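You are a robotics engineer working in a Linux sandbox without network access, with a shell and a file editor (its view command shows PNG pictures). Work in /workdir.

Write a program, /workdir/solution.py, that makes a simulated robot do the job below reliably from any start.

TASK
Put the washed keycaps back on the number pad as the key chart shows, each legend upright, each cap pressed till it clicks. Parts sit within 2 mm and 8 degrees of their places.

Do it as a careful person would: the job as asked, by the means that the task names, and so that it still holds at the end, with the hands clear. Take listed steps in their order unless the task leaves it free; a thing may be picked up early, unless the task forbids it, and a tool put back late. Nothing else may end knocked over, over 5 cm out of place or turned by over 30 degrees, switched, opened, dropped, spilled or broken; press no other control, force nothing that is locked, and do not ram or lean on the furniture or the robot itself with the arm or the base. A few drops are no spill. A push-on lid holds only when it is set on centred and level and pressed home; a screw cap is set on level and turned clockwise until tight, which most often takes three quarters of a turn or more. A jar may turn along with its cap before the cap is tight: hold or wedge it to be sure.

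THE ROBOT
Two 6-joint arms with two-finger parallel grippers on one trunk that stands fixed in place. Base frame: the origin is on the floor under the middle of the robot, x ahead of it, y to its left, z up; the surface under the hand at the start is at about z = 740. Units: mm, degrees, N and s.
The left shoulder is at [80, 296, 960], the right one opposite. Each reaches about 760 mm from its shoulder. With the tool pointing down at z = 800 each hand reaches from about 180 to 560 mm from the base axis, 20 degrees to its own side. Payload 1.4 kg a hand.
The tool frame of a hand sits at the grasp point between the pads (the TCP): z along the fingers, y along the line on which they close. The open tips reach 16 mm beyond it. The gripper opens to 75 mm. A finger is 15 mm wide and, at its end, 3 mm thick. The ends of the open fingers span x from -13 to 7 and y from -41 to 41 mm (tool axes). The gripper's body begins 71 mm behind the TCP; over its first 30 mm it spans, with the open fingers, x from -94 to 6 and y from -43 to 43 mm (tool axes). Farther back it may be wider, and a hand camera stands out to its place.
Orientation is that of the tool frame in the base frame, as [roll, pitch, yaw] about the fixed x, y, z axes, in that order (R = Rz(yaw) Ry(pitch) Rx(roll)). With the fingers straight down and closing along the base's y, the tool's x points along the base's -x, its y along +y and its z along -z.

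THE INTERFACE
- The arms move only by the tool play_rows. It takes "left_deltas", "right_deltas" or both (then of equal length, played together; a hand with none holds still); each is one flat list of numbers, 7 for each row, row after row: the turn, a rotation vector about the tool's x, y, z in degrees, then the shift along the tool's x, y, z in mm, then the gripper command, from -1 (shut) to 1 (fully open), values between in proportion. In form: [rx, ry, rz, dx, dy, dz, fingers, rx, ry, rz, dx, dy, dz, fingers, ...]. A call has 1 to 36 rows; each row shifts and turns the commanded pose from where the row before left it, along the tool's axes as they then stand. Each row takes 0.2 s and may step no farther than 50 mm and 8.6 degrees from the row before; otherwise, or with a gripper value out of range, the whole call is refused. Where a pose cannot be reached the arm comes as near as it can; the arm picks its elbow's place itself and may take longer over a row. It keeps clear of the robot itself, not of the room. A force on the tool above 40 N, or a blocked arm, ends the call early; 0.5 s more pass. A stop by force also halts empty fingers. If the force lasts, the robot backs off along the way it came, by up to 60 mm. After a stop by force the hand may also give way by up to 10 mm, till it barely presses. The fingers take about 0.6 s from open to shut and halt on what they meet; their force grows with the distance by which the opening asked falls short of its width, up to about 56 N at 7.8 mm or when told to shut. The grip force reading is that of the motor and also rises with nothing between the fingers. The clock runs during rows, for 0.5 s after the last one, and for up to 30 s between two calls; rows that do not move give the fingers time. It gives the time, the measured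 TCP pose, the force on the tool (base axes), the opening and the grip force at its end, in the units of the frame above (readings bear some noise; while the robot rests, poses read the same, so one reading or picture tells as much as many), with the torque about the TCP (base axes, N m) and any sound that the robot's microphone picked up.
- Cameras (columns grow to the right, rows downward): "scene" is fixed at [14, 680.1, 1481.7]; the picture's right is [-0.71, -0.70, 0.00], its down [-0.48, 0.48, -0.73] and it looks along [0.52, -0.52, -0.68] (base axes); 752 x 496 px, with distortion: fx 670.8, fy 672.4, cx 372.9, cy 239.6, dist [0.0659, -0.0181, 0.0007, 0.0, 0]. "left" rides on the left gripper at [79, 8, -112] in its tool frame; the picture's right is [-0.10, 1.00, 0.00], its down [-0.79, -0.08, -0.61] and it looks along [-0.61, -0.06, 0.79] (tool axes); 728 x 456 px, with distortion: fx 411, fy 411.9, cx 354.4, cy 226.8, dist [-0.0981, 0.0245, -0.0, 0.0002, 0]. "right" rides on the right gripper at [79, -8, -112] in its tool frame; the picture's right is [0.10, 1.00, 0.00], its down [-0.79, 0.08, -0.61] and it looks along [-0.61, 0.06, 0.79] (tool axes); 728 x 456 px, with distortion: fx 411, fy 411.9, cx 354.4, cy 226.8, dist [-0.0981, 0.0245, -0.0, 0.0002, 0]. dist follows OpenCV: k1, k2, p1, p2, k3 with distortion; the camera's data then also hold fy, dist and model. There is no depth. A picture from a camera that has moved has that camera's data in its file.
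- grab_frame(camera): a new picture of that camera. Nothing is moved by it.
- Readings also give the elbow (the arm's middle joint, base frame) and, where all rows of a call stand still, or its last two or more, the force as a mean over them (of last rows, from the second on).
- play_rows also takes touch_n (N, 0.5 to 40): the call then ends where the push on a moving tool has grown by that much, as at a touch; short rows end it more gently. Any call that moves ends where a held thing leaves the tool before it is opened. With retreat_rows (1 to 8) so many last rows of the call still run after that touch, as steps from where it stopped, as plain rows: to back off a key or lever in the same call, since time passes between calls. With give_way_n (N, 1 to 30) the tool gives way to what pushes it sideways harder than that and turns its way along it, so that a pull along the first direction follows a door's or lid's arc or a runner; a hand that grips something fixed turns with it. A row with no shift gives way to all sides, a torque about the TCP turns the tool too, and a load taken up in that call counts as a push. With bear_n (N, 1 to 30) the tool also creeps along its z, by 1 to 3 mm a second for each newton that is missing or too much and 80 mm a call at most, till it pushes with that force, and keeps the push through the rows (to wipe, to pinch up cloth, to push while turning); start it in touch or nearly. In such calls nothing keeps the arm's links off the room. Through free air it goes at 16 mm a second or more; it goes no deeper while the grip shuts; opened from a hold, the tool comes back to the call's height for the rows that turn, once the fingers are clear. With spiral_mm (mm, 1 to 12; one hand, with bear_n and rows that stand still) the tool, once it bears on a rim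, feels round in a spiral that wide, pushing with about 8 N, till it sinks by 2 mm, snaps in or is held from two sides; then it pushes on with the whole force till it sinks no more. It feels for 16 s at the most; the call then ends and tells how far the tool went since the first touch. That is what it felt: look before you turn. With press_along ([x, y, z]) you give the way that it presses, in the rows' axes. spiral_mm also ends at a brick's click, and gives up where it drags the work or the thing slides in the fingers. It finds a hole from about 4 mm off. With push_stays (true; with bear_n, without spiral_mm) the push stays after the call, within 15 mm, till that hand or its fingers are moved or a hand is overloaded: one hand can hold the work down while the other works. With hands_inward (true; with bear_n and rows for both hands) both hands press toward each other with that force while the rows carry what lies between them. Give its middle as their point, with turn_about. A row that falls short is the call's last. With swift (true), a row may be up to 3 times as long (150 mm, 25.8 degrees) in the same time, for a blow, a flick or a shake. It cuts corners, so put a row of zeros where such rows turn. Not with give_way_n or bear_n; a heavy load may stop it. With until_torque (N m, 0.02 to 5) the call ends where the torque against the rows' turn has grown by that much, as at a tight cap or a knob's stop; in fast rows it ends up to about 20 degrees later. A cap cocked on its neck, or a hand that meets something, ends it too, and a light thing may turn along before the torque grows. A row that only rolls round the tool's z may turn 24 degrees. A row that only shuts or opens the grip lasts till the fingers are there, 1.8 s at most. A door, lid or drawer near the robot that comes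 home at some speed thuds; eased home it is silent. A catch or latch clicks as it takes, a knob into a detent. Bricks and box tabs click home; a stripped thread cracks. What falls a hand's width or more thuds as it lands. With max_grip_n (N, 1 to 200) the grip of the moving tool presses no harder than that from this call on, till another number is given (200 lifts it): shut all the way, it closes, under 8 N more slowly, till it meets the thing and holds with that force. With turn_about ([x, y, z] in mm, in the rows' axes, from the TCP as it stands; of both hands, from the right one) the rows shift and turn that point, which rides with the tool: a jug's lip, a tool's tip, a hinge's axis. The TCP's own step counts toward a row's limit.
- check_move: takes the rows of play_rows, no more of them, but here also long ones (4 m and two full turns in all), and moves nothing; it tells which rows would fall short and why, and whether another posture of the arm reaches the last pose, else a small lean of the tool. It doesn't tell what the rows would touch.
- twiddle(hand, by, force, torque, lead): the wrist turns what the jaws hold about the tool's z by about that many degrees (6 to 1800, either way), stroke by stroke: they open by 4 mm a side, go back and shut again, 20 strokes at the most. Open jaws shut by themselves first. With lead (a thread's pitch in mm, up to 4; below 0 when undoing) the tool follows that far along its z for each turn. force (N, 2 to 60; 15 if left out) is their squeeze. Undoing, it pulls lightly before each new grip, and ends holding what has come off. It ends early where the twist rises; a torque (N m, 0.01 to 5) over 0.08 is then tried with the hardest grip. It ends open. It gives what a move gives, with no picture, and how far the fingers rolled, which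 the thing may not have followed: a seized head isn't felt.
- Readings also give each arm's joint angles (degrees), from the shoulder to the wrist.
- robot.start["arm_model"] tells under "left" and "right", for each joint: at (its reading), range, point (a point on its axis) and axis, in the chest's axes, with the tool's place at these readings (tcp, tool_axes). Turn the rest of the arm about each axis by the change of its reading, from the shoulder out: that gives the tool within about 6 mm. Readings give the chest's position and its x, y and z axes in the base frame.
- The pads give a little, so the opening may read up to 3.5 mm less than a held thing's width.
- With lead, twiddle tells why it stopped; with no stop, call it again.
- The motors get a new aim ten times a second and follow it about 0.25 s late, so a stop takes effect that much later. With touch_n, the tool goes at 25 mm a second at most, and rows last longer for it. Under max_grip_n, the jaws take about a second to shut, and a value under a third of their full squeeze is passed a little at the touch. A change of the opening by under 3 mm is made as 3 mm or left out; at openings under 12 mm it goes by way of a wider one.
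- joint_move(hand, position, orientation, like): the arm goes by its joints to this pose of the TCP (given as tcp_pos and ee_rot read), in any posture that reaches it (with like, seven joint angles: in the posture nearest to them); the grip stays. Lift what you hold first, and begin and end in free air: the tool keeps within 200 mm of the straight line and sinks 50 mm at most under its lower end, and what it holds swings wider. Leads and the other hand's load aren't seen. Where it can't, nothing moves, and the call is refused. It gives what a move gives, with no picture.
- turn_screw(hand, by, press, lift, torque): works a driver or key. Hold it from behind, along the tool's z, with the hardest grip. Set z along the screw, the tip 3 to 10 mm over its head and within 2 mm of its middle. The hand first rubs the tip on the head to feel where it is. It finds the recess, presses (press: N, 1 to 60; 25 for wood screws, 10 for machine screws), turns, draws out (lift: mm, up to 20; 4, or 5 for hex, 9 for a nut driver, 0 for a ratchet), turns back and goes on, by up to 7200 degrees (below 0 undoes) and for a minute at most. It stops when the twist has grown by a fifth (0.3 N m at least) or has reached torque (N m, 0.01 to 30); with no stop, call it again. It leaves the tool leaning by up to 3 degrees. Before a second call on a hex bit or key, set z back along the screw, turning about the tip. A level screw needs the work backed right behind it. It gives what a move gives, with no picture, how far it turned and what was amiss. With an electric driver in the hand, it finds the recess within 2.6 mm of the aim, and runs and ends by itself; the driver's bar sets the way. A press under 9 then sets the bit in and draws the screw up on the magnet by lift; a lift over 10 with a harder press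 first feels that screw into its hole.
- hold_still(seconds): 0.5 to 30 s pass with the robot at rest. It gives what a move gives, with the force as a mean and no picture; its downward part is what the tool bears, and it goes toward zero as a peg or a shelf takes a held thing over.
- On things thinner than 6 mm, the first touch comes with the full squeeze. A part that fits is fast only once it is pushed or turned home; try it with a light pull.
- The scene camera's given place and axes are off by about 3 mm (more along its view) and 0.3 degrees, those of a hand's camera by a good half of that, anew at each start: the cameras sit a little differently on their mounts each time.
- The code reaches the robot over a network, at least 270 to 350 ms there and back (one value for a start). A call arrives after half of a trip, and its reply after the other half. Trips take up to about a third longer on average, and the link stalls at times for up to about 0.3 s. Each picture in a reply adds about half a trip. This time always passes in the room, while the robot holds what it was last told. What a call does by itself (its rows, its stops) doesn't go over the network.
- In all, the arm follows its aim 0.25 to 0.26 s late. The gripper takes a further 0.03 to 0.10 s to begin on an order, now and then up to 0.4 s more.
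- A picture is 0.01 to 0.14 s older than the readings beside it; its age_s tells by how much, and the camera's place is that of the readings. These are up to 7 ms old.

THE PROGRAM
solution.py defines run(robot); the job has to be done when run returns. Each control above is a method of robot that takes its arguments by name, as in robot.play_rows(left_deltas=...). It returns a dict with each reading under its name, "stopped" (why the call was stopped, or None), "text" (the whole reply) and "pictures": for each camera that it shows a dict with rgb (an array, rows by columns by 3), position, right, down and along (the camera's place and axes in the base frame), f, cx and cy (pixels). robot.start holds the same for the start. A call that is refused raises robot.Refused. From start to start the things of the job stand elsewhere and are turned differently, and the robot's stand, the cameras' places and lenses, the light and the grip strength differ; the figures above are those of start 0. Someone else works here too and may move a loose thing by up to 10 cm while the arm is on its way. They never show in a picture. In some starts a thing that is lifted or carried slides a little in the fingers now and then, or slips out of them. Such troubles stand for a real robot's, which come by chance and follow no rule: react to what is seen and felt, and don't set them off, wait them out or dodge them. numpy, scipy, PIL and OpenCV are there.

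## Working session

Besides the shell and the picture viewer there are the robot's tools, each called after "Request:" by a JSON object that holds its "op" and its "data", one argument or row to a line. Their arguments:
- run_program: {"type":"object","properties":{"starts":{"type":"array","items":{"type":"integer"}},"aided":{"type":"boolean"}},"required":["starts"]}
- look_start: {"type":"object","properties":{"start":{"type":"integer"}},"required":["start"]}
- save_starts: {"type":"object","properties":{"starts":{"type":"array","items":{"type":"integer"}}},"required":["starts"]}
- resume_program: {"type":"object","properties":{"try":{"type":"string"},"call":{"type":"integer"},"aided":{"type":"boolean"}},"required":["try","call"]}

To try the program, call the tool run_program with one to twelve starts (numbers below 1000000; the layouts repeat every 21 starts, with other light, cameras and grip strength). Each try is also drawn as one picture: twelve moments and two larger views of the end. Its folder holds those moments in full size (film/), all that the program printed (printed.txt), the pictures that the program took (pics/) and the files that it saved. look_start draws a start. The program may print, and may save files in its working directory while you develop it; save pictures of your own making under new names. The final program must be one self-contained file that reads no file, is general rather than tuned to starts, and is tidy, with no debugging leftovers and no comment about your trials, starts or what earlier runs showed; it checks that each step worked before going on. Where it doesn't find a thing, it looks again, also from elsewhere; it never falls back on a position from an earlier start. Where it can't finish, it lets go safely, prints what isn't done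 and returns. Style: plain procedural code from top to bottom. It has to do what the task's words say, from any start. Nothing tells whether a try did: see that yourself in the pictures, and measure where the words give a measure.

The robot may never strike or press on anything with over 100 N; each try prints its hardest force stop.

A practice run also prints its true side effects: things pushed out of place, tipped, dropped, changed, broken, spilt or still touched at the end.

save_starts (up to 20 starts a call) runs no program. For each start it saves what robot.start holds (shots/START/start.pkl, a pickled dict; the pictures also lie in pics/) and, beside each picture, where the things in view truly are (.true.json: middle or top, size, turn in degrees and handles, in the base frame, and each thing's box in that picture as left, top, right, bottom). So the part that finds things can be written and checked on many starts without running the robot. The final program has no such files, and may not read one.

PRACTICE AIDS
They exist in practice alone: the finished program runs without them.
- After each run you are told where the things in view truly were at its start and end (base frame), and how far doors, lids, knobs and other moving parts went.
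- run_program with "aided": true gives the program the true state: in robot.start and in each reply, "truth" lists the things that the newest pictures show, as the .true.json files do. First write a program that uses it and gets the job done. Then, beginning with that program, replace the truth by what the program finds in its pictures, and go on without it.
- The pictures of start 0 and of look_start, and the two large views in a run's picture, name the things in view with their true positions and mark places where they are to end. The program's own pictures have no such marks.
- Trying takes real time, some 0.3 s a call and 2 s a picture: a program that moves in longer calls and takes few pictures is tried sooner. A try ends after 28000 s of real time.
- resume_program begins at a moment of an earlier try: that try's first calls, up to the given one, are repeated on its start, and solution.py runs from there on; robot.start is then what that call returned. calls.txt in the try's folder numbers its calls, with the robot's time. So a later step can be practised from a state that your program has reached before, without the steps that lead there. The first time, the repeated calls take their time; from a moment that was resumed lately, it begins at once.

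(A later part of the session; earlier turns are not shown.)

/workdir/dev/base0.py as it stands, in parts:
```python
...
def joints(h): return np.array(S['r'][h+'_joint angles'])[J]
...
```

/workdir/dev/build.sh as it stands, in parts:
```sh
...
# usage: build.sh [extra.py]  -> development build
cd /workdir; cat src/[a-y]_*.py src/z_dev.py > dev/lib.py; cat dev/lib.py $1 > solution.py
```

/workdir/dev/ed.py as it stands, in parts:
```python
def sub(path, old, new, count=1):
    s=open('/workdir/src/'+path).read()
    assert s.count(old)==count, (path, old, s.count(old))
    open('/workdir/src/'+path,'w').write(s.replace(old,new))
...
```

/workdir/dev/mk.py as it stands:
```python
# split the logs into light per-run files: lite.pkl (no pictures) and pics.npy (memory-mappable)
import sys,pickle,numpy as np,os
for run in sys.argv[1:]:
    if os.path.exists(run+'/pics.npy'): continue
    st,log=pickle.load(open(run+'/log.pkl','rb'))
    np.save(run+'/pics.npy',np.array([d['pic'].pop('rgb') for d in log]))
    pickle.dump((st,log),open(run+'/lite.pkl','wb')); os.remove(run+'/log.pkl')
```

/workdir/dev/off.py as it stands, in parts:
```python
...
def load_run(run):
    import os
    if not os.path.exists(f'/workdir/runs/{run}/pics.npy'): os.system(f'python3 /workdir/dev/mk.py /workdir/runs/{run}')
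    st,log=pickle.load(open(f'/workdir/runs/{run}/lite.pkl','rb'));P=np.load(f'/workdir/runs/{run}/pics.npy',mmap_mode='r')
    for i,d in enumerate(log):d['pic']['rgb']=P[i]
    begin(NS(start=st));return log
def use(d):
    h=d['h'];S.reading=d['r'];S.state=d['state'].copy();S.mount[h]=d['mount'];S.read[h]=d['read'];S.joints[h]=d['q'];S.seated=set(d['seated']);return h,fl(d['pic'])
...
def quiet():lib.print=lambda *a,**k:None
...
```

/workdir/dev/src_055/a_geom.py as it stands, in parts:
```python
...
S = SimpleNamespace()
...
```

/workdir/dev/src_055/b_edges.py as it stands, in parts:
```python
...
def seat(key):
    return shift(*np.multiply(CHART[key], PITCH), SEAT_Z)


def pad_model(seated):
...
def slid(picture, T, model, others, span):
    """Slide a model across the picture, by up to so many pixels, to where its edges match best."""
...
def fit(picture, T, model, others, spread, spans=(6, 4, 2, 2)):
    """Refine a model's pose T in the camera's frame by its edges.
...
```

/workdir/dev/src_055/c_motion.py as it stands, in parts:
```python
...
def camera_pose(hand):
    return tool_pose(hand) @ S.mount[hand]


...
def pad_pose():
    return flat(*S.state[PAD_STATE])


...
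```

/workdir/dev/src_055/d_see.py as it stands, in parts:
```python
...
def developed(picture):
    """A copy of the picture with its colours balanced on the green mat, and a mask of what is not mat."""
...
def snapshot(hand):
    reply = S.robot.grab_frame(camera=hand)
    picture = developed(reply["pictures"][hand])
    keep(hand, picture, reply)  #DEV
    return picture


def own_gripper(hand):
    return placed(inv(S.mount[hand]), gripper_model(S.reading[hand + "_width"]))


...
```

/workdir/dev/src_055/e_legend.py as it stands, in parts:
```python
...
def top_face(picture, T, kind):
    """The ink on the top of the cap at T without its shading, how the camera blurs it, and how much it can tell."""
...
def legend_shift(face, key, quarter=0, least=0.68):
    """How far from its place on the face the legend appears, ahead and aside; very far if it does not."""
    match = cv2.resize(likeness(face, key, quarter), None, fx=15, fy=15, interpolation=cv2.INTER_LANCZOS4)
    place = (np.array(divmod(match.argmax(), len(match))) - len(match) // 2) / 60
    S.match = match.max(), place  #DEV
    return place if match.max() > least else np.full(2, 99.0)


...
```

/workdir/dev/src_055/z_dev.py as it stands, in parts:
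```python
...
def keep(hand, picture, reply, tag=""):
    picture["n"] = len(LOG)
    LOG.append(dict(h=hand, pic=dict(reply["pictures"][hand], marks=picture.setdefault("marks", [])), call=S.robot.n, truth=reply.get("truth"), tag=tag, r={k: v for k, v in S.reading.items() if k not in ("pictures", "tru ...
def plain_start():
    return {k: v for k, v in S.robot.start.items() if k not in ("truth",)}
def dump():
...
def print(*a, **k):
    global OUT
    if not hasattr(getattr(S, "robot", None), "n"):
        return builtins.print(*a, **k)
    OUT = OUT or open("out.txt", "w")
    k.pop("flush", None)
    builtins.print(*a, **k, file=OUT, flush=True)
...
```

```bash
cd /workdir && python dev/ze.py; cat > dev/y3.py <<'E'
import sys,re,glob,os; sys.path.insert(0,'dev')
from off import *
from multiprocessing import Pool
quiet()
lib.true_of_key=lambda k:[]
def one(run):
    log=load_run(run);n=0;ns=[];flip={}
    for l in open(f'runs/{run}/out.txt'):
        m=re.match(r'   #(\d+)',l)
        if m:n=int(m.group(1))
        m=re.match(r'  SEATED (\S+) .*\[\(\[.*?\], (\S+?),',l)
        if m: flip[m[1]]=float(m[2])>0
        if 'SEATED' in l and 'NOT' not in l: ns.append(n)
    out=[];faces=[]
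    for n in ns[3:]:
        ds=[d for d in log if d['call']==n+1]
        if not ds: continue
        d=ds[0]
        h,p=use(d);front=[own_gripper(h)];S.pad_found=True;S.mislaid=1;S.caps=[]
        model,T=pad_model(S.seated),inv(camera_pose(h))@pad_pose()
        seen=fit(p,slid(p,T,model,front,30),model,front,(3,3,3,8,8,8))
        out.append([legend_shift(top_face(p,seen.T@seat(k),k),k,least=0.5) for k in ("-","*","/","Num")])
    return run,flip.get('/'),np.median(out,axis=0),np.std(np.array(out)[:,2]-np.array(out)[:,1],axis=0)
if __name__=='__main__':
    runs=[os.path.basename(r) for r in sorted(glob.glob('runs/052_*')+glob.glob('runs/050_*'))]
    with Pool(2) as P:R=P.map(one,runs)
    for r in sorted(R,key=lambda r:bool(r[1])):print(r[0],r[1],r[2].ravel().round(2),'diff',(r[2][2]-(r[2][1]+r[2][3])/2).round(2),r[3].round(2))
E
timeout 560 python dev/y3.py
```

```text
386 rms 0.16926262960264804 mad 0.0998451828572966
{'*': [-0.03, -0.16], '+': [-0.06, 0.04], '-': [-0.09, 0.1], '/': [-0.58, 0.04], '0': [0.0, 0.1], '1': [-0.16, 0.06], '2': [-0.15, -0.07], '3': [-0.03, 0.08], '4': [0.03, 0.06], '5': [-0.12, 0.11], '6': [-0.23, 0.03], '7': [0.02, 0.21], '8': [-0.01, 0.05], '9': [-0.11, -0.04], 'Enter': [0.16, 0.05], 'Num': [-0.15, 0.02]}
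[0.04 0.05 0.   0.   0.   0.   0.   0.   0.   0.   0.   0.   0.   0.
 0.   0.   0.   0.   0.   0.   0.   0.   0.   0.   0.   0.   0.   0.
 0.   0.   0.   0.   0.   0.   0.   0.   0.  ]
386 rms 0.16116417857213333 mad 0.10468743959739954
{'*': [-0.03, -0.16], '+': [0.14, 0.04], '-': [-0.09, 0.12], '/': [-0.64, 0.06], '0': [-0.0, 0.1], '1': [-0.16, 0.04], '2': [-0.12, -0.09], '3': [-0.06, 0.1], '4': [0.02, 0.05], '5': [-0.19, 0.1], '6': [-0.2, 0.03], '7': [-0.02, 0.17], '8': [-0.0, 0.04], '9': [-0.12, -0.04], 'Enter': [0.15, 0.02], 'Num': [-0.14, 0.02]}
[ 0.07 -0.3  -0.04  0.01  0.11 -0.16 -0.01  0.04  0.19  0.04  0.11  0.1
  0.07  0.11  0.06  0.    0.14  0.04  0.01 -0.29  0.09 -0.05 -0.01  0.14
  0.04 -0.22 -0.03  0.15  0.13 -0.03  0.08  0.15  0.16  0.16 -0.   -0.
  0.05]
[([0.0, 1.0], np.float64(-0.01)), ([0.0, -1.0], np.float64(-0.1)), ([0.0, 1.0], np.float64(-0.07)), ([0.0, 1.0], np.float64(0.11)), ([0.0, -1.0], np.float64(-0.01)), ([0.0, -1.0], np.float64(-0.03)), ([0.0, -1.0], np.float64(-0.08)), ([0.0, 1.0], np.float64(-0.11)), ([0.0, 1.0], np.float64(0.04)), ([0.0, 1.0], np.float64(0.16)), ([0.0, -1.0], np.float64(-0.02)), ([0.0, 1.0], np.float64(-0.04)), ([0.0, -1.0], np.float64(-0.01)), ([0.0, -1.0], np.float64(-0.13)), ([-0.0, -1.0], np.float64(0.1)), ([0.0, 1.0], np.float64(-0.01)), ([0.0, -1.0], np.float64(-0.09)), ([-0.0, -1.0], np.float64(-0.13)), ([0.0, 1.0], np.float64(0.02)), ([-1.0, 0.0], np.float64(0.64)), ([0.0, -1.0], np.float64(-0.21)), ([0.0, -1.0], np.float64(-0.22)), ([0.0, 1.0], np.float64(0.04)), ([-0.0, -1.0], np.float64(-0.06)), ([0.0, 1.0], np.float64(0.0)), ([-0.0, -1.0], np.float64(-0.1)), ([0.0, 1.0], np.float64(0.23)), ([0.0, -1.0], np.float64(-0.11)), ([0.0, -1.0], np.float64(-0.25)), ([0.0, -1.0], np.float64(-0.16)), ([0.0, 1.0], np.float64(-0.03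)), ([0.0, 1.0], np.float64(-0.03)), ([0.0, -1.0], np.float64(-0.09))]
050_start22 False [-0.18  0.35 -0.2   0.   -0.18  0.17 -0.23  0.13] diff [0.03 0.1 ] [0.05 0.03]
050_start24 False [-0.02  0.05  0.   -0.18  0.02  0.07 -0.02  0.09] diff [0.03 0.11] [0.06 0.02]
050_start34 False [-0.05  0.18 -0.05 -0.12 -0.07  0.12 -0.14  0.09] diff [0.03 0.13] [0.06 0.02]
050_start39 False [-0.02  0.15 -0.01 -0.12  0.    0.08 -0.07  0.12] diff [0.04 0.09] [0.05 0.03]
052_start32 False [-0.07  0.18 -0.07 -0.04 -0.06  0.12 -0.12  0.13] diff [0.04 0.07] [0.04 0.02]
052_start35 False [ 0.03  0.13  0.02 -0.12 -0.02  0.1  -0.08  0.13] diff [0.02 0.09] [0.06 0.02]
052_start38 False [ 0.02  0.13  0.06 -0.1   0.07  0.07  0.02  0.09] diff [0.03 0.07] [0.1  0.06]
052_start43 False [ 0.    0.14 -0.02 -0.12  0.    0.08 -0.07  0.11] diff [0.05 0.09] [0.03 0.03]
052_start44 False [ 0.02  0.24  0.02 -0.14  0.05  0.08 -0.05  0.11] diff [0.06 0.09] [0.07 0.02]
052_start45 False [-0.14  0.34 -0.22  0.07 -0.22  0.22 -0.3   0.04] diff [0.04 0.16] [0.04 0.03]
050_start23 True [-0.19  0.34 -0.2   0.02 -0.25  0.05 -0.29  0.07] diff [-0.  0.] [0.03 0.06]
050_start25 True [ 0.03  0.1   0.07 -0.18 -0.01 -0.02  0.01  0.1 ] diff [-0.05  0.02] [0.06 0.03]
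050_start26 True [-0.22  0.24 -0.21 -0.1  -0.22  0.02 -0.24  0.12] diff [0.01 0.  ] [0.04 0.04]
050_start27 True [-0.15  0.3  -0.18 -0.02 -0.29  0.05 -0.32  0.12] diff [-0.04  0.  ] [0.04 0.02]
050_start28 True [-0.04  0.11 -0.01 -0.1  -0.1  -0.02 -0.13  0.13] diff [-0.03 -0.03] [0.03 0.02]
050_start29 True [-0.13  0.24 -0.13 -0.05 -0.19  0.   -0.18  0.13] diff [-0.04 -0.04] [0.03 0.02]
050_start36 True [-0.12  0.18 -0.13 -0.02 -0.18  0.03 -0.23  0.15] diff [ 0.   -0.03] [25.58 25.48]
050_start40 True [-0.08  0.12 -0.06 -0.11 -0.08 -0.02 -0.12  0.12] diff [ 0.   -0.02] [0.03 0.05]
052_start30 True [-0.13  0.26 -0.17 -0.04 -0.17 -0.01 -0.16  0.11] diff [-0.   -0.04] [0.06 0.03]
052_start31 True [-0.07  0.12  0.01 -0.18 -0.08 -0.03 -0.08  0.09] diff [-0.04  0.01] [0.09 0.06]
052_start33 True [-0.02  0.18 -0.05  0.   -0.04 -0.03 -0.06  0.09] diff [ 0.01 -0.08] [0.09 0.06]
052_start37 True [-0.06  0.2  -0.07 -0.07 -0.12  0.   -0.12  0.08] diff [-0.02 -0.01] [0.04 0.03]
052_start42 True [-0.18  0.3  -0.23 -0.02 -0.31  0.05 -0.38  0.13] diff [-0.   -0.01] [0.03 0.02]
052_start46 True [-0.02  0.19  0.01 -0.02 -0.08  0.   -0.04  0.08] diff [-0.07 -0.03] [0.09 0.06]
```

```bash
cd /workdir && python - <<'E'
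import sys; sys.path.insert(0,'dev')
from ed import *
sub('d_see.py','''    picture = developed(reply["pictures"][hand])
    keep(hand, picture, reply)  #DEV
    return picture
''','''    return keep(hand, developed(reply["pictures"][hand]), reply)  #DEV
    return developed(reply["pictures"][hand])
''')
sub('z_dev.py','''read=S.read[hand], q=S.joints[hand]))
''','''read=S.read[hand], q=S.joints[hand]))
    return picture
''')
E
bash dev/build.sh dev/r1.py; python dev/final.py solution.py | grep -v "shadows"; grep -n "def snapshot" -A4 solution.py; cp solution.py dev/final_056.py; grep -n "DEV\|DEBUG\|truth\|open(" solution.py
```

```text
unused top: []
unused in renew_aim {None}
S unread set() S unset set()
lines 1945 long []
641:def snapshot(hand):
642-    reply = S.robot.grab_frame(camera=hand)
643-    return developed(reply["pictures"][hand])
644-
645-
```

Request:
{"op": "run_program", "data": {
  "starts": [20,47,48,49,50,51,52,53,54,55,56,57]
}}

```text
start 20: the program ran to its end; ended at 1484 s after 646 calls; force stops 0; side effects: none; picture: runs/056_start20/film.png
truly, at the start (base frame, mm): num lock keycap middle [569.0, 309.0, 746.0], turned 82.0 degrees; slash keycap middle [428.0, 230.0, 746.0], turned -136.0 degrees; star keycap middle [429.0, 55.0, 746.0], turned 151.0 degrees; minus keycap middle [589.0, -223.0, 746.0], turned 175.0 degrees; digit seven keycap middle [500.0, -119.0, 746.0], turned 79.0 degrees; digit eight keycap middle [362.0, 259.0, 746.0], turned 7.0 degrees; digit nine keycap middle [634.0, -103.0, 746.0], turned -123.0 degrees; plus keycap middle [575.0, -18.0, 746.0], turned -174.0 degrees; digit four keycap middle [624.0, 174.0, 746.0], turned -150.0 degrees; digit five keycap middle [358.0, 132.0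, 746.0], turned 43.0 degrees; digit six keycap middle [508.0, 450.0, 746.0], turned -62.0 degrees; digit one keycap middle [715.0, 401.0, 746.0], turned -150.0 degrees; digit two keycap middle [621.0, 98.0, 746.0], turned -176.0 degrees; digit three keycap middle [412.0, 133.0, 746.0], turned 43.0 degrees; enter keycap middle [342.0, 20.0, 746.0], turned 80.0 degrees; digit zero keycap middle [564.0, -87.0, 746.0], turned -76.0 degrees
truly, at the end (base frame, mm): num lock keycap middle [561.0, 125.0, 770.0], turned -90.0 degrees; slash keycap middle [561.0, 106.0, 770.0], turned -89.0 degrees; star keycap middle [561.0, 87.0, 770.0], turned -90.0 degrees; minus keycap middle [561.0, 68.0, 770.0], turned -90.0 degrees; digit seven keycap middle [542.0, 125.0, 770.0], turned -91.0 degrees; digit eight keycap middle [542.0, 106.0, 770.0], turned -90.0 degrees; digit nine keycap middle [542.0, 87.0, 770.0], turned -93.0 degrees; plus keycap middle [533.0, 68.0, 770.0], turned -90.0 degrees; digit four keycap middle [523.0, 125.0, 770.0], turned -90.0 degrees; digit five keycap middle [523.0, 106.0, 770.0], turned -90.0 degrees; digit six keycap middle [523.0, 87.0, 770.0], turned -90.0 degrees; digit one keycap middle [504.0, 125.0, 770.0], turned -90.0 degrees; digit two keycap middle [504.0, 106.0, 770.0], turned -89.0 degrees; digit three keycap middle [504.0, 87.0, 770.0], turned -91.0 degrees; enter keycap middle [495.0, 68.0, 770.0], turned -90.0 degrees; digit zero keycap middle [485.0, 115.0, 770.0], turned -90.0 degrees
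truly, parts that move: enter switch stem slides from 0 (shut) to 3 (open) mm: -0 at the start, -0 to -0 on the way, -0 at the end; plus switch stem slides from 0 (shut) to 3 (open) mm: -0 at the start, -0 to -0 on the way, -0 at the end; digit three switch stem slides from 0 (shut) to 3 (open) mm: -0 at the start, -0 to -0 on the way, -0 at the end; digit zero switch stem slides from 0 (shut) to 3 (open) mm: -0 at the start, -0 to -0 on the way, -0 at the end; digit five switch stem slides from 0 (shut) to 3 (open) mm: -0 at the start, -0 to -0 on the way, -0 at the end; decimal point switch stem slides from 0 (shut) to 3 (open) mm: -0 at the start, -0 to -0 on the way, -0 at the end
17 of 17 caps are on their stems.

start 47: the program ran to its end; ended at 1508 s after 641 calls; force stops 0; side effects: none; picture: runs/056_start47/film.png
truly, at the start (base frame, mm): num lock keycap middle [584.0, 174.0, 746.0], turned 19.0 degrees; slash keycap middle [514.0, 139.0, 746.0], turned 59.0 degrees; star keycap middle [312.0, 193.0, 746.0], turned 50.0 degrees; minus keycap middle [422.0, 153.0, 746.0], turned 9.0 degrees; digit seven keycap middle [492.0, -179.0, 746.0], turned -24.0 degrees; digit eight keycap middle [456.0, -49.0, 746.0], turned -100.0 degrees; digit nine keycap middle [291.0, 90.0, 746.0], turned -49.0 degrees; plus keycap middle [519.0, -232.0, 746.0], turned -72.0 degrees; digit four keycap middle [409.0, 30.0, 746.0], turned 26.0 degrees; digit five keycap middle [600.0, -146.0, 746.0], turned -112.0 degrees; digit six keycap middle [604.0, 329.0, 746.0], turned -138.0 degrees; digit one keycap middle [343.0, 18.0, 746.0], turned 139.0 degrees; digit two keycap middle [548.0, 236.0, 746.0], turned 85.0 degrees; digit three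 keycap middle [417.0, -73.0, 746.0], turned 93.0 degrees; enter keycap middle [574.0, 412.0, 746.0], turned -123.0 degrees; digit zero keycap middle [608.0, -61.0, 746.0], turned 61.0 degrees
truly, at the end (base frame, mm): num lock keycap middle [562.0, 71.0, 770.0], turned -91.0 degrees; slash keycap middle [562.0, 52.0, 770.0], turned -90.0 degrees; star keycap middle [562.0, 33.0, 770.0], turned -92.0 degrees; minus keycap middle [561.0, 14.0, 770.0], turned -94.0 degrees; digit seven keycap middle [543.0, 72.0, 770.0], turned -93.0 degrees; digit eight keycap middle [543.0, 53.0, 770.0], turned -92.0 degrees; digit nine keycap middle [543.0, 33.0, 770.0], turned -91.0 degrees; plus keycap middle [533.0, 15.0, 770.0], turned -91.0 degrees; digit four keycap middle [524.0, 72.0, 770.0], turned -90.0 degrees; digit five keycap middle [524.0, 53.0, 770.0], turned -91.0 degrees; digit six keycap middle [523.0, 34.0, 770.0], turned -92.0 degrees; digit one keycap middle [505.0, 72.0, 770.0], turned -93.0 degrees; digit two keycap middle [505.0, 53.0, 770.0], turned -94.0 degrees; digit three keycap middle [504.0, 34.0, 770.0], turned -90.0 degrees; enter keycap middle [495.0, 15.0, 770.0], turned -92.0 degrees; digit zero keycap middle [486.0, 63.0, 770.0], turned 88.0 degrees
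17 of 17 caps are on their stems.

start 48: the program ran to its end; ended at 1330 s after 609 calls; force stops 0; side effects: none; picture: runs/056_start48/film.png
truly, at the start (base frame, mm): num lock keycap middle [541.0, 316.0, 746.0], turned 179.0 degrees; slash keycap middle [593.0, 336.0, 746.0], turned -170.0 degrees; star keycap middle [351.0, 299.0, 746.0], turned -167.0 degrees; minus keycap middle [404.0, 18.0, 746.0], turned 98.0 degrees; digit seven keycap middle [590.0, -125.0, 746.0], turned 124.0 degrees; digit eight keycap middle [474.0, 73.0, 746.0], turned -91.0 degrees; digit nine keycap middle [368.0, 244.0, 746.0], turned 56.0 degrees; plus keycap middle [491.0, -146.0, 746.0], turned 133.0 degrees; digit four keycap middle [401.0, 100.0, 746.0], turned 151.0 degrees; digit five keycap middle [502.0, -45.0, 746.0], turned -121.0 degrees; digit six keycap middle [625.0, 62.0, 746.0], turned -61.0 degrees; digit one keycap middle [611.0, -14.0, 746.0], turned -50.0 degrees; digit two keycap middle [420.0, 316.0, 746.0], turned 18.0 degrees; digit three keycap middle [421.0, 204.0, 746.0], turned 99.0 degrees; enter keycap middle [500.0, 492.0, 746.0], turned 50.0 degrees; digit zero keycap middle [552.0, 27.0, 746.0], turned -13.0 degrees
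truly, at the end (base frame, mm): num lock keycap middle [560.0, 176.0, 770.0], turned -89.0 degrees; slash keycap middle [560.0, 157.0, 770.0], turned 89.0 degrees; star keycap middle [560.0, 138.0, 770.0], turned -91.0 degrees; minus keycap middle [560.0, 119.0, 770.0], turned -91.0 degrees; digit seven keycap middle [541.0, 177.0, 770.0], turned -93.0 degrees; digit eight keycap middle [541.0, 158.0, 770.0], turned -90.0 degrees; digit nine keycap middle [541.0, 139.0, 770.0], turned -88.0 degrees; plus keycap middle [531.0, 120.0, 770.0], turned -91.0 degrees; digit four keycap middle [522.0, 177.0, 770.0], turned -86.0 degrees; digit five keycap middle [522.0, 158.0, 770.0], turned -91.0 degrees; digit six keycap middle [522.0, 139.0, 770.0], turned -89.0 degrees; digit one keycap middle [503.0, 177.0, 770.0], turned -91.0 degrees; digit two keycap middle [503.0, 158.0, 770.0], turned -90.0 degrees; digit three keycap middle [503.0, 139.0, 770.0], turned -89.0 degrees; enter keycap middle [493.0, 120.0, 770.0], turned -91.0 degrees; digit zero keycap middle [484.0, 168.0, 770.0], turned -92.0 degrees
17 of 17 caps are on their stems.

start 49: the program ran to its end; ended at 1440 s after 637 calls; force stops 0; side effects: none; picture: runs/056_start49/film.png
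truly, at the start (base frame, mm): num lock keycap middle [560.0, 278.0, 746.0], turned 55.0 degrees; slash keycap middle [334.0, 292.0, 746.0], turned 87.0 degrees; star keycap middle [513.0, 258.0, 746.0], turned -87.0 degrees; minus keycap middle [426.0, 108.0, 746.0], turned 17.0 degrees; digit seven keycap middle [744.0, -96.0, 746.0], turned -117.0 degrees; digit eight keycap middle [307.0, 217.0, 746.0], turned 42.0 degrees; digit nine keycap middle [340.0, -41.0, 746.0], turned -179.0 degrees; plus keycap middle [405.0, 158.0, 746.0], turned -102.0 degrees; digit four keycap middle [468.0, 394.0, 746.0], turned -148.0 degrees; digit five keycap middle [594.0, 2.0, 746.0], turned 116.0 degrees; digit six keycap middle [518.0, -19.0, 746.0], turned -138.0 degrees; digit one keycap middle [627.0, 416.0, 746.0], turned 178.0 degrees; digit two keycap middle [509.0, 369.0, 746.0], turned 118.0 degrees; digit three keycap middle [360.0, 77.0, 746.0], turned -176.0 degrees; enter keycap middle [487.0, 48.0, 746.0], turned -85.0 degrees; digit zero keycap middle [400.0, 215.0, 746.0], turned 17.0 degrees
truly, at the end (base frame, mm): num lock keycap middle [562.0, 177.0, 770.0], turned -91.0 degrees; slash keycap middle [562.0, 158.0, 770.0], turned 90.0 degrees; star keycap middle [562.0, 139.0, 770.0], turned -90.0 degrees; minus keycap middle [562.0, 120.0, 770.0], turned -90.0 degrees; digit seven keycap middle [543.0, 177.0, 770.0], turned -93.0 degrees; digit eight keycap middle [543.0, 158.0, 770.0], turned -89.0 degrees; digit nine keycap middle [543.0, 139.0, 770.0], turned -89.0 degrees; plus keycap middle [534.0, 120.0, 770.0], turned -90.0 degrees; digit four keycap middle [524.0, 177.0, 770.0], turned -90.0 degrees; digit five keycap middle [524.0,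 158.0, 770.0], turned -91.0 degrees; digit six keycap middle [524.0, 139.0, 770.0], turned -89.0 degrees; digit one keycap middle [505.0, 177.0, 770.0], turned -89.0 degrees; digit two keycap middle [505.0, 158.0, 770.0], turned -88.0 degrees; digit three keycap middle [505.0, 139.0, 770.0], turned -90.0 degrees; enter keycap middle [496.0, 120.0, 770.0], turned -90.0 degrees; digit zero keycap middle [486.0, 167.0, 770.0], turned 90.0 degrees
truly, parts that move: enter switch stem slides from 0 (shut) to 3 (open) mm: -0 at the start, -0 to 3.2 on the way, -0 at the end; plus switch stem slides from 0 (shut) to 3 (open) mm: -0 at the start, -0 to 3.2 on the way, -0 at the end; minus switch stem slides from 0 (shut) to 3 (open) mm: -0 at the start, -0 to 3.2 on the way, -0 at the end; digit six switch stem slides from 0 (shut) to 3 (open) mm: -0 at the start, -0 to 3.2 on the way, -0 at the end; digit zero switch stem slides from 0 (shut) to 3 (open) mm: -0 at the start, -0 to -0 on the way, -0 at the end; decimal point switch stem slides from 0 (shut) to 3 (open) mm: -0 at the start, -0 to -0 on the way, -0 at the end; digit one switch stem slides from 0 (shut) to 3 (open) mm: -0 at the start, -0 to -0 on the way, -0 at the end; digit four switch stem slides from 0 (shut) to 3 (open) mm: -0 at the start, -0 to 3.2 on the way, 3.2 at the end
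17 of 17 caps are on their stems.

start 50: the program ran to its end; ended at 1400 s after 629 calls; force stops 0; side effects: none; picture: runs/056_start50/film.png
truly, at the start (base frame, mm): num lock keycap middle [582.0, -72.0, 746.0], turned -148.0 degrees; slash keycap middle [428.0, 114.0, 746.0], turned 33.0 degrees; star keycap middle [457.0, 258.0, 746.0], turned -153.0 degrees; minus keycap middle [529.0, -158.0, 746.0], turned 118.0 degrees; digit seven keycap middle [436.0, 63.0, 746.0], turned 81.0 degrees; digit eight keycap middle [625.0, 409.0, 746.0], turned -60.0 degrees; digit nine keycap middle [336.0, 161.0, 746.0], turned 138.0 degrees; plus keycap middle [427.0, -183.0, 746.0], turned -168.0 degrees; digit four keycap middle [365.0, 313.0, 746.0], turned 148.0 degrees; digit five keycap middle [500.0, -43.0, 746.0], turned 135.0 degrees; digit six keycap middle [523.0, 304.0, 746.0], turned 13.0 degrees; digit one keycap middle [421.0, 431.0, 746.0], turned 28.0 degrees; digit two keycap middle [324.0, 77.0, 746.0], turned -38.0 degrees; digit three keycap middle [634.0, 246.0, 746.0], turned 29.0 degrees; enter keycap middle [526.0, 358.0, 746.0], turned 116.0 degrees; digit zero keycap middle [622.0, -6.0, 746.0], turned 81.0 degrees
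truly, at the end (base frame, mm): num lock keycap middle [561.0, 175.0, 770.0], turned -88.0 degrees; slash keycap middle [561.0, 156.0, 770.0], turned -89.0 degrees; star keycap middle [561.0, 137.0, 770.0], turned -88.0 degrees; minus keycap middle [561.0, 118.0, 770.0], turned -90.0 degrees; digit seven keycap middle [542.0, 175.0, 770.0], turned -88.0 degrees; digit eight keycap middle [542.0, 156.0, 770.0], turned -91.0 degrees; digit nine keycap middle [542.0, 137.0, 770.0], turned -90.0 degrees; plus keycap middle [533.0, 118.0, 770.0], turned -89.0 degrees; digit four keycap middle [523.0, 175.0, 770.0], turned -90.0 degrees; digit five keycap middle [523.0, 156.0, 770.0], turned -90.0 degrees; digit six keycap middle [523.0, 137.0, 770.0], turned -87.0 degrees; digit one keycap middle [503.0, 175.0, 770.0], turned -90.0 degrees; digit two keycap middle [504.0, 156.0, 770.0], turned -89.0 degrees; digit three keycap middle [504.0, 137.0, 770.0], turned -88.0 degrees; enter keycap middle [494.0, 118.0, 770.0], turned -89.0 degrees; digit zero keycap middle [485.0, 165.0, 770.0], turned -91.0 degrees
truly, parts that move: enter switch stem slides from 0 (shut) to 3 (open) mm: -0 at the start, -0 to -0 on the way, -0 at the end; plus switch stem slides from 0 (shut) to 3 (open) mm: -0 at the start, -0 to -0 on the way, -0 at the end; minus switch stem slides from 0 (shut) to 3 (open) mm: -0 at the start, -0 to -0 on the way, -0 at the end; num lock switch stem slides from 0 (shut) to 3 (open) mm: -0 at the start, -0 to 3.2 on the way, -0 at the end; digit two switch stem slides from 0 (shut) to 3 (open) mm: -0 at the start, -0 to -0 on the way, -0 at the end; digit zero switch stem slides from 0 (shut) to 3 (open) mm: -0 at the start, -0 to -0 on the way, -0 at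 the end; digit eight switch stem slides from 0 (shut) to 3 (open) mm: -0 at the start, -0 to -0 on the way, -0 at the end
17 of 17 caps are on their stems.

start 51: the program ran to its end; ended at 1571 s after 731 calls; force stops 0; side effects: none; picture: runs/056_start51/film.png
truly, at the start (base frame, mm): num lock keycap middle [625.0, 209.0, 746.0], turned 10.0 degrees; slash keycap middle [434.0, 89.0, 746.0], turned 135.0 degrees; star keycap middle [569.0, 323.0, 746.0], turned 134.0 degrees; minus keycap middle [632.0, 4.0, 746.0], turned -92.0 degrees; digit seven keycap middle [492.0, -156.0, 746.0], turned -143.0 degrees; digit eight keycap middle [435.0, 215.0, 746.0], turned -166.0 degrees; digit nine keycap middle [607.0, -158.0, 746.0], turned -97.0 degrees; plus keycap middle [338.0, -201.0, 746.0], turned -72.0 degrees; digit four keycap middle [352.0, 71.0, 746.0], turned 77.0 degrees; digit five keycap middle [628.0, -247.0, 746.0], turned -10.0 degrees; digit six keycap middle [585.0, 368.0, 746.0], turned -168.0 degrees; digit one keycap middle [349.0, -20.0, 746.0], turned 1.0 degrees; digit two keycap middle [561.0, 160.0, 746.0], turned -41.0 degrees; digit three keycap middle [494.0, 188.0, 746.0], turned 39.0 degrees; enter keycap middle [499.0, -61.0, 746.0], turned -122.0 degrees; digit zero keycap middle [581.0, -224.0, 746.0], turned -134.0 degrees
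truly, at the end (base frame, mm): num lock keycap middle [562.0, 77.0, 770.0], turned -91.0 degrees; slash keycap middle [562.0, 58.0, 770.0], turned -89.0 degrees; star keycap middle [562.0, 39.0, 770.0], turned -90.0 degrees; minus keycap middle [562.0, 20.0, 770.0], turned -91.0 degrees; digit seven keycap middle [543.0, 77.0, 770.0], turned -92.0 degrees; digit eight keycap middle [543.0, 58.0, 770.0], turned -89.0 degrees; digit nine keycap middle [543.0, 39.0, 770.0], turned -88.0 degrees; plus keycap middle [534.0, 20.0, 770.0], turned -89.0 degrees; digit four keycap middle [524.0, 77.0, 770.0], turned -86.0 degrees; digit five keycap middle [524.0, 58.0, 770.0], turned -89.0 degrees; digit six keycap middle [524.0, 38.0, 770.0], turned -87.0 degrees; digit one keycap middle [505.0, 76.0, 770.0], turned -88.0 degrees; digit two keycap middle [505.0, 57.0, 770.0], turned -89.0 degrees; digit three keycap middle [505.0, 38.0, 770.0], turned -92.0 degrees; enter keycap middle [496.0, 19.0, 770.0], turned -90.0 degrees; digit zero keycap middle [486.0, 67.0, 770.0], turned -89.0 degrees
17 of 17 caps are on their stems.

start 52: the program ran to its end; ended at 1491 s after 649 calls; force stops 0; side effects: none; picture: runs/056_start52/film.png
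truly, at the start (base frame, mm): num lock keycap middle [578.0, 143.0, 746.0], turned 99.0 degrees; slash keycap middle [372.0, 14.0, 746.0], turned 79.0 degrees; star keycap middle [489.0, 326.0, 746.0], turned 57.0 degrees; minus keycap middle [427.0, -74.0, 746.0], turned -89.0 degrees; digit seven keycap middle [389.0, -46.0, 746.0], turned 3.0 degrees; digit eight keycap middle [537.0, 334.0, 746.0], turned 37.0 degrees; digit nine keycap middle [340.0, 196.0, 746.0], turned -98.0 degrees; plus keycap middle [530.0, -57.0, 746.0], turned 51.0 degrees; digit four keycap middle [653.0, 254.0, 746.0], turned 159.0 degrees; digit five keycap middle [526.0, -250.0, 746.0], turned -177.0 degrees; digit six keycap middle [449.0, 167.0, 746.0], turned -23.0 degrees; digit one keycap middle [553.0, 246.0, 746.0], turned -177.0 degrees; digit two keycap middle [319.0, 46.0, 746.0], turned 102.0 degrees; digit three keycap middle [544.0, -168.0, 746.0], turned 80.0 degrees; enter keycap middle [497.0, -124.0, 746.0], turned -56.0 degrees; digit zero keycap middle [382.0, 65.0, 746.0], turned -61.0 degrees
truly, at the end (base frame, mm): num lock keycap middle [562.0, 76.0, 770.0], turned -92.0 degrees; slash keycap middle [561.0, 57.0, 770.0], turned 85.0 degrees; star keycap middle [561.0, 38.0, 770.0], turned -94.0 degrees; minus keycap middle [561.0, 19.0, 770.0], turned -92.0 degrees; digit seven keycap middle [543.0, 76.0, 770.0], turned -94.0 degrees; digit eight keycap middle [542.0, 57.0, 770.0], turned -90.0 degrees; digit nine keycap middle [542.0, 38.0, 770.0], turned -92.0 degrees; plus keycap middle [532.0, 19.0, 770.0], turned -91.0 degrees; digit four keycap middle [523.0, 76.0, 770.0], turned -90.0 degrees; digit five keycap middle [523.0, 57.0, 770.0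], turned -92.0 degrees; digit six keycap middle [523.0, 38.0, 770.0], turned -89.0 degrees; digit one keycap middle [504.0, 77.0, 770.0], turned -93.0 degrees; digit two keycap middle [504.0, 58.0, 770.0], turned -91.0 degrees; digit three keycap middle [504.0, 39.0, 770.0], turned -92.0 degrees; enter keycap middle [494.0, 20.0, 770.0], turned -91.0 degrees; digit zero keycap middle [485.0, 67.0, 770.0], turned -90.0 degrees
17 of 17 caps are on their stems.

start 53: the program ran to its end; ended at 1496 s after 663 calls; force stops 0; side effects: none; picture: runs/056_start53/film.png
truly, at the start (base frame, mm): num lock keycap middle [523.0, 175.0, 746.0], turned -88.0 degrees; slash keycap middle [396.0, -51.0, 746.0], turned -100.0 degrees; star keycap middle [455.0, 338.0, 746.0], turned 170.0 degrees; minus keycap middle [378.0, 25.0, 746.0], turned -120.0 degrees; digit seven keycap middle [477.0, -113.0, 746.0], turned 91.0 degrees; digit eight keycap middle [508.0, -71.0, 746.0], turned 97.0 degrees; digit nine keycap middle [354.0, 242.0, 746.0], turned 20.0 degrees; plus keycap middle [559.0, -221.0, 746.0], turned 100.0 degrees; digit four keycap middle [419.0, 62.0, 746.0], turned -82.0 degrees; digit five keycap middle [449.0, -210.0, 746.0], turned -143.0 degrees; digit six keycap middle [595.0, 215.0, 746.0], turned 126.0 degrees; digit one keycap middle [443.0, 155.0, 746.0], turned 137.0 degrees; digit two keycap middle [701.0, 334.0, 746.0], turned -83.0 degrees; digit three keycap middle [612.0, 130.0, 746.0], turned 26.0 degrees; digit zero keycap middle [499.0, -166.0, 746.0], turned -141.0 degrees; decimal point keycap middle [628.0, -32.0, 746.0], turned -174.0 degrees
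truly, at the end (base frame, mm): num lock keycap middle [561.0, 75.0, 770.0], turned -88.0 degrees; slash keycap middle [561.0, 56.0, 770.0], turned -90.0 degrees; star keycap middle [561.0, 37.0, 770.0], turned -89.0 degrees; minus keycap middle [562.0, 18.0, 770.0], turned -90.0 degrees; digit seven keycap middle [542.0, 75.0, 770.0], turned -87.0 degrees; digit eight keycap middle [542.0, 56.0, 770.0], turned -90.0 degrees; digit nine keycap middle [542.0, 37.0, 770.0], turned -86.0 degrees; plus keycap middle [533.0, 17.0, 770.0], turned -89.0 degrees; digit four keycap middle [522.0, 74.0, 770.0], turned -90.0 degrees; digit five keycap middle [523.0, 55.0, 770.0], turned -88.0 degrees; digit six keycap middle [523.0, 36.0, 770.0], turned -89.0 degrees; digit one keycap middle [503.0, 74.0, 770.0], turned -89.0 degrees; digit two keycap middle [504.0, 55.0, 770.0], turned -90.0 degrees; digit three keycap middle [504.0, 36.0, 770.0], turned -87.0 degrees; enter keycap middle [495.0, 17.0, 770.0], turned -90.0 degrees; digit zero keycap middle [485.0, 64.0, 770.0], turned -89.0 degrees
truly, parts that move: digit two switch stem slides from 0 (shut) to 3 (open) mm: -0 at the start, -0 to -0 on the way, -0 at the end; enter switch stem slides from 0 (shut) to 3 (open) mm: -0 at the start, -0 to -0 on the way, -0 at the end; plus switch stem slides from 0 (shut) to 3 (open) mm: -0 at the start, -0 to -0 on the way, -0 at the end; decimal point switch stem slides from 0 (shut) to 3 (open) mm: -0 at the start, -0 to -0 on the way, -0 at the end; minus switch stem slides from 0 (shut) to 3 (open) mm: -0 at the start, -0 to 3.1 on the way, 3.1 at the end; star switch stem slides from 0 (shut) to 3 (open) mm: -0 at the start, -0 to -0 on the way, -0 at the end; digit one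 switch stem slides from 0 (shut) to 3 (open) mm: -0 at the start, -0 to -0 on the way, -0 at the end
17 of 17 caps are on their stems.

start 54: the program ran to its end; ended at 1378 s after 625 calls; force stops 0; side effects: none; picture: runs/056_start54/film.png
truly, at the start (base frame, mm): num lock keycap middle [633.0, 298.0, 746.0], turned -180.0 degrees; slash keycap middle [576.0, 231.0, 746.0], turned 129.0 degrees; star keycap middle [462.0, 389.0, 746.0], turned 137.0 degrees; minus keycap middle [501.0, -48.0, 746.0], turned 26.0 degrees; digit seven keycap middle [651.0, -200.0, 746.0], turned 46.0 degrees; digit eight keycap middle [469.0, 293.0, 746.0], turned -123.0 degrees; digit nine keycap middle [535.0, -191.0, 746.0], turned -10.0 degrees; plus keycap middle [637.0, -251.0, 746.0], turned 103.0 degrees; digit four keycap middle [521.0, 215.0, 746.0], turned -29.0 degrees; digit five keycap middle [354.0, -56.0, 746.0], turned -112.0 degrees; digit six keycap middle [339.0, 56.0, 746.0], turned -39.0 degrees; digit one keycap middle [642.0, 24.0, 746.0], turned -7.0 degrees; digit two keycap middle [374.0, 214.0, 746.0], turned 130.0 degrees; digit three keycap middle [394.0, -254.0, 746.0], turned 168.0 degrees; enter keycap middle [415.0, 175.0, 746.0], turned 13.0 degrees; digit zero keycap middle [424.0, 101.0, 746.0], turned -37.0 degrees
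truly, at the end (base frame, mm): num lock keycap middle [563.0, 74.0, 770.0], turned -91.0 degrees; slash keycap middle [563.0, 54.0, 770.0], turned -92.0 degrees; star keycap middle [563.0, 35.0, 770.0], turned -91.0 degrees; minus keycap middle [562.0, 16.0, 770.0], turned -88.0 degrees; digit seven keycap middle [544.0, 74.0, 770.0], turned -91.0 degrees; digit eight keycap middle [544.0, 55.0, 770.0], turned -91.0 degrees; digit nine keycap middle [544.0, 36.0, 770.0], turned -92.0 degrees; plus keycap middle [534.0, 17.0, 770.0], turned -91.0 degrees; digit four keycap middle [525.0, 74.0, 770.0], turned -93.0 degrees; digit five keycap middle [525.0, 55.0, 770.0], turned -91.0 degrees; digit six keycap middle [525.0, 36.0, 770.0], turned -91.0 degrees; digit one keycap middle [506.0, 74.0, 770.0], turned -86.0 degrees; digit two keycap middle [506.0, 55.0, 770.0], turned -90.0 degrees; digit three keycap middle [506.0, 36.0, 770.0], turned -92.0 degrees; enter keycap middle [496.0, 17.0, 770.0], turned -90.0 degrees; digit zero keycap middle [487.0, 65.0, 770.0], turned -90.0 degrees
truly, parts that move: plus switch stem slides from 0 (shut) to 3 (open) mm: -0 at the start, -0 to -0 on the way, -0 at the end; enter switch stem slides from 0 (shut) to 3 (open) mm: -0 at the start, -0 to -0 on the way, -0 at the end; digit zero switch stem slides from 0 (shut) to 3 (open) mm: -0 at the start, -0 to -0 on the way, -0 at the end; digit four switch stem slides from 0 (shut) to 3 (open) mm: -0 at the start, -0 to -0 on the way, -0 at the end; digit one switch stem slides from 0 (shut) to 3 (open) mm: -0 at the start, -0 to -0 on the way, -0 at the end; decimal point switch stem slides from 0 (shut) to 3 (open) mm: -0 at the start, -0 to -0 on the way, -0 at the end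; digit two switch stem slides from 0 (shut) to 3 (open) mm: -0 at the start, -0 to -0 on the way, -0 at the end
17 of 17 caps are on their stems.

start 55: the program ran to its end; ended at 1689 s after 699 calls; force stops 0; side effects: none; picture: runs/056_start55/film.png
truly, at the start (base frame, mm): num lock keycap middle [341.0, 299.0, 746.0], turned 86.0 degrees; slash keycap middle [402.0, 259.0, 746.0], turned -158.0 degrees; star keycap middle [557.0, -35.0, 746.0], turned -59.0 degrees; minus keycap middle [419.0, 77.0, 746.0], turned 69.0 degrees; digit seven keycap middle [483.0, -72.0, 746.0], turned 7.0 degrees; digit eight keycap middle [473.0, 232.0, 746.0], turned 81.0 degrees; digit nine keycap middle [612.0, -140.0, 746.0], turned 128.0 degrees; plus keycap middle [325.0, 79.0, 746.0], turned 121.0 degrees; digit four keycap middle [385.0, 190.0, 746.0], turned -120.0 degrees; digit five keycap middle [427.0, -29.0, 746.0], turned -4.0 degrees; digit six keycap middle [593.0, 221.0, 746.0], turned -159.0 degrees; digit one keycap middle [505.0, 334.0, 746.0], turned 68.0 degrees; digit two keycap middle [438.0, 32.0, 746.0], turned 82.0 degrees; digit three keycap middle [378.0, 144.0, 746.0], turned -135.0 degrees; enter keycap middle [488.0, 160.0, 746.0], turned -76.0 degrees; digit zero keycap middle [528.0, -144.0, 746.0], turned 36.0 degrees
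truly, at the end (base frame, mm): num lock keycap middle [562.0, 75.0, 770.0], turned -88.0 degrees; slash keycap middle [562.0, 56.0, 770.0], turned -89.0 degrees; star keycap middle [562.0, 37.0, 770.0], turned -90.0 degrees; minus keycap middle [562.0, 18.0, 770.0], turned -88.0 degrees; digit seven keycap middle [543.0, 75.0, 770.0], turned -90.0 degrees; digit eight keycap middle [543.0, 56.0, 770.0], turned -90.0 degrees; digit nine keycap middle [543.0, 37.0, 770.0], turned -86.0 degrees; plus keycap middle [533.0, 18.0, 770.0], turned -91.0 degrees; digit four keycap middle [524.0, 75.0, 770.0], turned -90.0 degrees; digit five keycap middle [524.0, 56.0, 770.0], turned -90.0 degrees; digit six keycap middle [524.0, 37.0, 770.0], turned -90.0 degrees; digit one keycap middle [505.0, 75.0, 770.0], turned -89.0 degrees; digit two keycap middle [505.0, 56.0, 770.0], turned -94.0 degrees; digit three keycap middle [505.0, 37.0, 770.0], turned -90.0 degrees; enter keycap middle [495.0, 18.0, 770.0], turned -90.0 degrees; digit zero keycap middle [486.0, 65.0, 770.0], turned -89.0 degrees
17 of 17 caps are on their stems.

start 56: the program ran to its end; ended at 1321 s after 602 calls; force stops 0; side effects: none; picture: runs/056_start56/film.png
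truly, at the start (base frame, mm): num lock keycap middle [507.0, 236.0, 746.0], turned 80.0 degrees; slash keycap middle [650.0, 358.0, 746.0], turned 82.0 degrees; star keycap middle [381.0, 191.0, 746.0], turned 101.0 degrees; minus keycap middle [481.0, -131.0, 746.0], turned -155.0 degrees; digit seven keycap middle [620.0, 140.0, 746.0], turned 172.0 degrees; digit eight keycap middle [334.0, 277.0, 746.0], turned -40.0 degrees; digit nine keycap middle [458.0, 239.0, 746.0], turned -103.0 degrees; plus keycap middle [568.0, 4.0, 746.0], turned 65.0 degrees; digit four keycap middle [327.0, 121.0, 746.0], turned 64.0 degrees; digit five keycap middle [428.0, 149.0, 746.0], turned -66.0 degrees; digit six keycap middle [517.0, 444.0, 746.0], turned 75.0 degrees; digit one keycap middle [722.0, 426.0, 746.0], turned -17.0 degrees; digit two keycap middle [632.0, 90.0, 746.0], turned 139.0 degrees; digit three keycap middle [364.0, 236.0, 746.0], turned -17.0 degrees; enter keycap middle [517.0, 318.0, 746.0], turned 65.0 degrees; digit zero keycap middle [466.0, 54.0, 746.0], turned 132.0 degrees
truly, at the end (base frame, mm): num lock keycap middle [561.0, 175.0, 770.0], turned -90.0 degrees; slash keycap middle [562.0, 156.0, 770.0], turned 90.0 degrees; star keycap middle [562.0, 137.0, 770.0], turned -90.0 degrees; minus keycap middle [562.0, 118.0, 770.0], turned -92.0 degrees; digit seven keycap middle [542.0, 175.0, 770.0], turned -90.0 degrees; digit eight keycap middle [542.0, 156.0, 770.0], turned -88.0 degrees; digit nine keycap middle [543.0, 137.0, 770.0], turned -90.0 degrees; plus keycap middle [533.0, 118.0, 770.0], turned -89.0 degrees; digit four keycap middle [523.0, 175.0, 770.0], turned -89.0 degrees; digit five keycap middle [523.0, 156.0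, 770.0], turned -89.0 degrees; digit six keycap middle [523.0, 137.0, 770.0], turned -88.0 degrees; digit one keycap middle [504.0, 175.0, 770.0], turned -91.0 degrees; digit two keycap middle [504.0, 156.0, 770.0], turned -89.0 degrees; digit three keycap middle [504.0, 137.0, 770.0], turned -92.0 degrees; enter keycap middle [495.0, 118.0, 770.0], turned -90.0 degrees; digit zero keycap middle [485.0, 165.0, 770.0], turned 90.0 degrees
truly, parts that move: plus switch stem slides from 0 (shut) to 3 (open) mm: -0 at the start, -0 to 3.2 on the way, 3.2 at the end; enter switch stem slides from 0 (shut) to 3 (open) mm: -0 at the start, -0 to -0 on the way, -0 at the end; digit seven switch stem slides from 0 (shut) to 3 (open) mm: -0 at the start, -0 to -0 on the way, -0 at the end; num lock switch stem slides from 0 (shut) to 3 (open) mm: -0 at the start, -0 to 3.2 on the way, 3.2 at the end; digit one switch stem slides from 0 (shut) to 3 (open) mm: -0 at the start, -0 to -0 on the way, -0 at the end; digit four switch stem slides from 0 (shut) to 3 (open) mm: -0 at the start, -0 to -0 on the way, -0 at the end; star switch stem slides from 0 (shut) to 3 (open) mm: -0 at the start, -0 to 3.2 on the way, -0 at the end; digit nine switch stem slides from 0 (shut) to 3 (open) mm: -0 at the start, -0 to 3.2 on the way, 3.2 at the end
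17 of 17 caps are on their stems.

start 57: the program ran to its end; ended at 1815 s after 758 calls; force stops 0; side effects: none; picture: runs/056_start57/film.png
truly, at the start (base frame, mm): num lock keycap middle [300.0, 334.0, 746.0], turned -111.0 degrees; slash keycap middle [783.0, 333.0, 746.0], turned 94.0 degrees; star keycap middle [550.0, 269.0, 746.0], turned 32.0 degrees; minus keycap middle [467.0, -102.0, 746.0], turned 19.0 degrees; digit seven keycap middle [464.0, 270.0, 746.0], turned 61.0 degrees; digit eight keycap middle [678.0, 372.0, 746.0], turned -9.0 degrees; digit nine keycap middle [463.0, -44.0, 746.0], turned -16.0 degrees; plus keycap middle [300.0, 27.0, 746.0], turned 12.0 degrees; digit four keycap middle [378.0, 255.0, 746.0], turned -68.0 degrees; digit five keycap middle [367.0, 91.0, 746.0], turned 26.0 degrees; digit six keycap middle [359.0, 305.0, 746.0], turned 163.0 degrees; digit one keycap middle [423.0, -35.0, 746.0], turned 58.0 degrees; digit two keycap middle [337.0, 154.0, 746.0], turned -27.0 degrees; digit three keycap middle [520.0, -42.0, 746.0], turned 122.0 degrees; enter keycap middle [512.0, 462.0, 746.0], turned 159.0 degrees; digit zero keycap middle [586.0, -36.0, 746.0], turned -71.0 degrees
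truly, at the end (base frame, mm): num lock keycap middle [562.0, 126.0, 770.0], turned -92.0 degrees; slash keycap middle [562.0, 107.0, 770.0], turned -90.0 degrees; star keycap middle [561.0, 88.0, 770.0], turned -91.0 degrees; minus keycap middle [561.0, 69.0, 770.0], turned -94.0 degrees; digit seven keycap middle [543.0, 126.0, 770.0], turned -92.0 degrees; digit eight keycap middle [543.0, 107.0, 770.0], turned -92.0 degrees; digit nine keycap middle [542.0, 88.0, 770.0], turned -93.0 degrees; plus keycap middle [532.0, 69.0, 770.0], turned -89.0 degrees; digit four keycap middle [524.0, 127.0, 770.0], turned -91.0 degrees; digit five keycap middle [524.0, 108.0, 770.0], turned -92.0 degrees; digit six keycap middle [523.0, 89.0, 770.0], turned -91.0 degrees; digit one keycap middle [505.0, 127.0, 770.0], turned -92.0 degrees; digit two keycap middle [505.0, 108.0, 770.0], turned -93.0 degrees; digit three keycap middle [504.0, 89.0, 770.0], turned -89.0 degrees; enter keycap middle [494.0, 70.0, 770.0], turned -91.0 degrees; digit zero keycap middle [486.0, 118.0, 770.0], turned -91.0 degrees
truly, parts that move: digit four switch stem slides from 0 (shut) to 3 (open) mm: -0 at the start, -0 to -0 on the way, -0 at the end; digit one switch stem slides from 0 (shut) to 3 (open) mm: -0 at the start, -0 to -0 on the way, -0 at the end; digit zero switch stem slides from 0 (shut) to 3 (open) mm: -0 at the start, -0 to -0 on the way, -0 at the end; digit two switch stem slides from 0 (shut) to 3 (open) mm: -0 at the start, -0 to -0 on the way, -0 at the end
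17 of 17 caps are on their stems.
```

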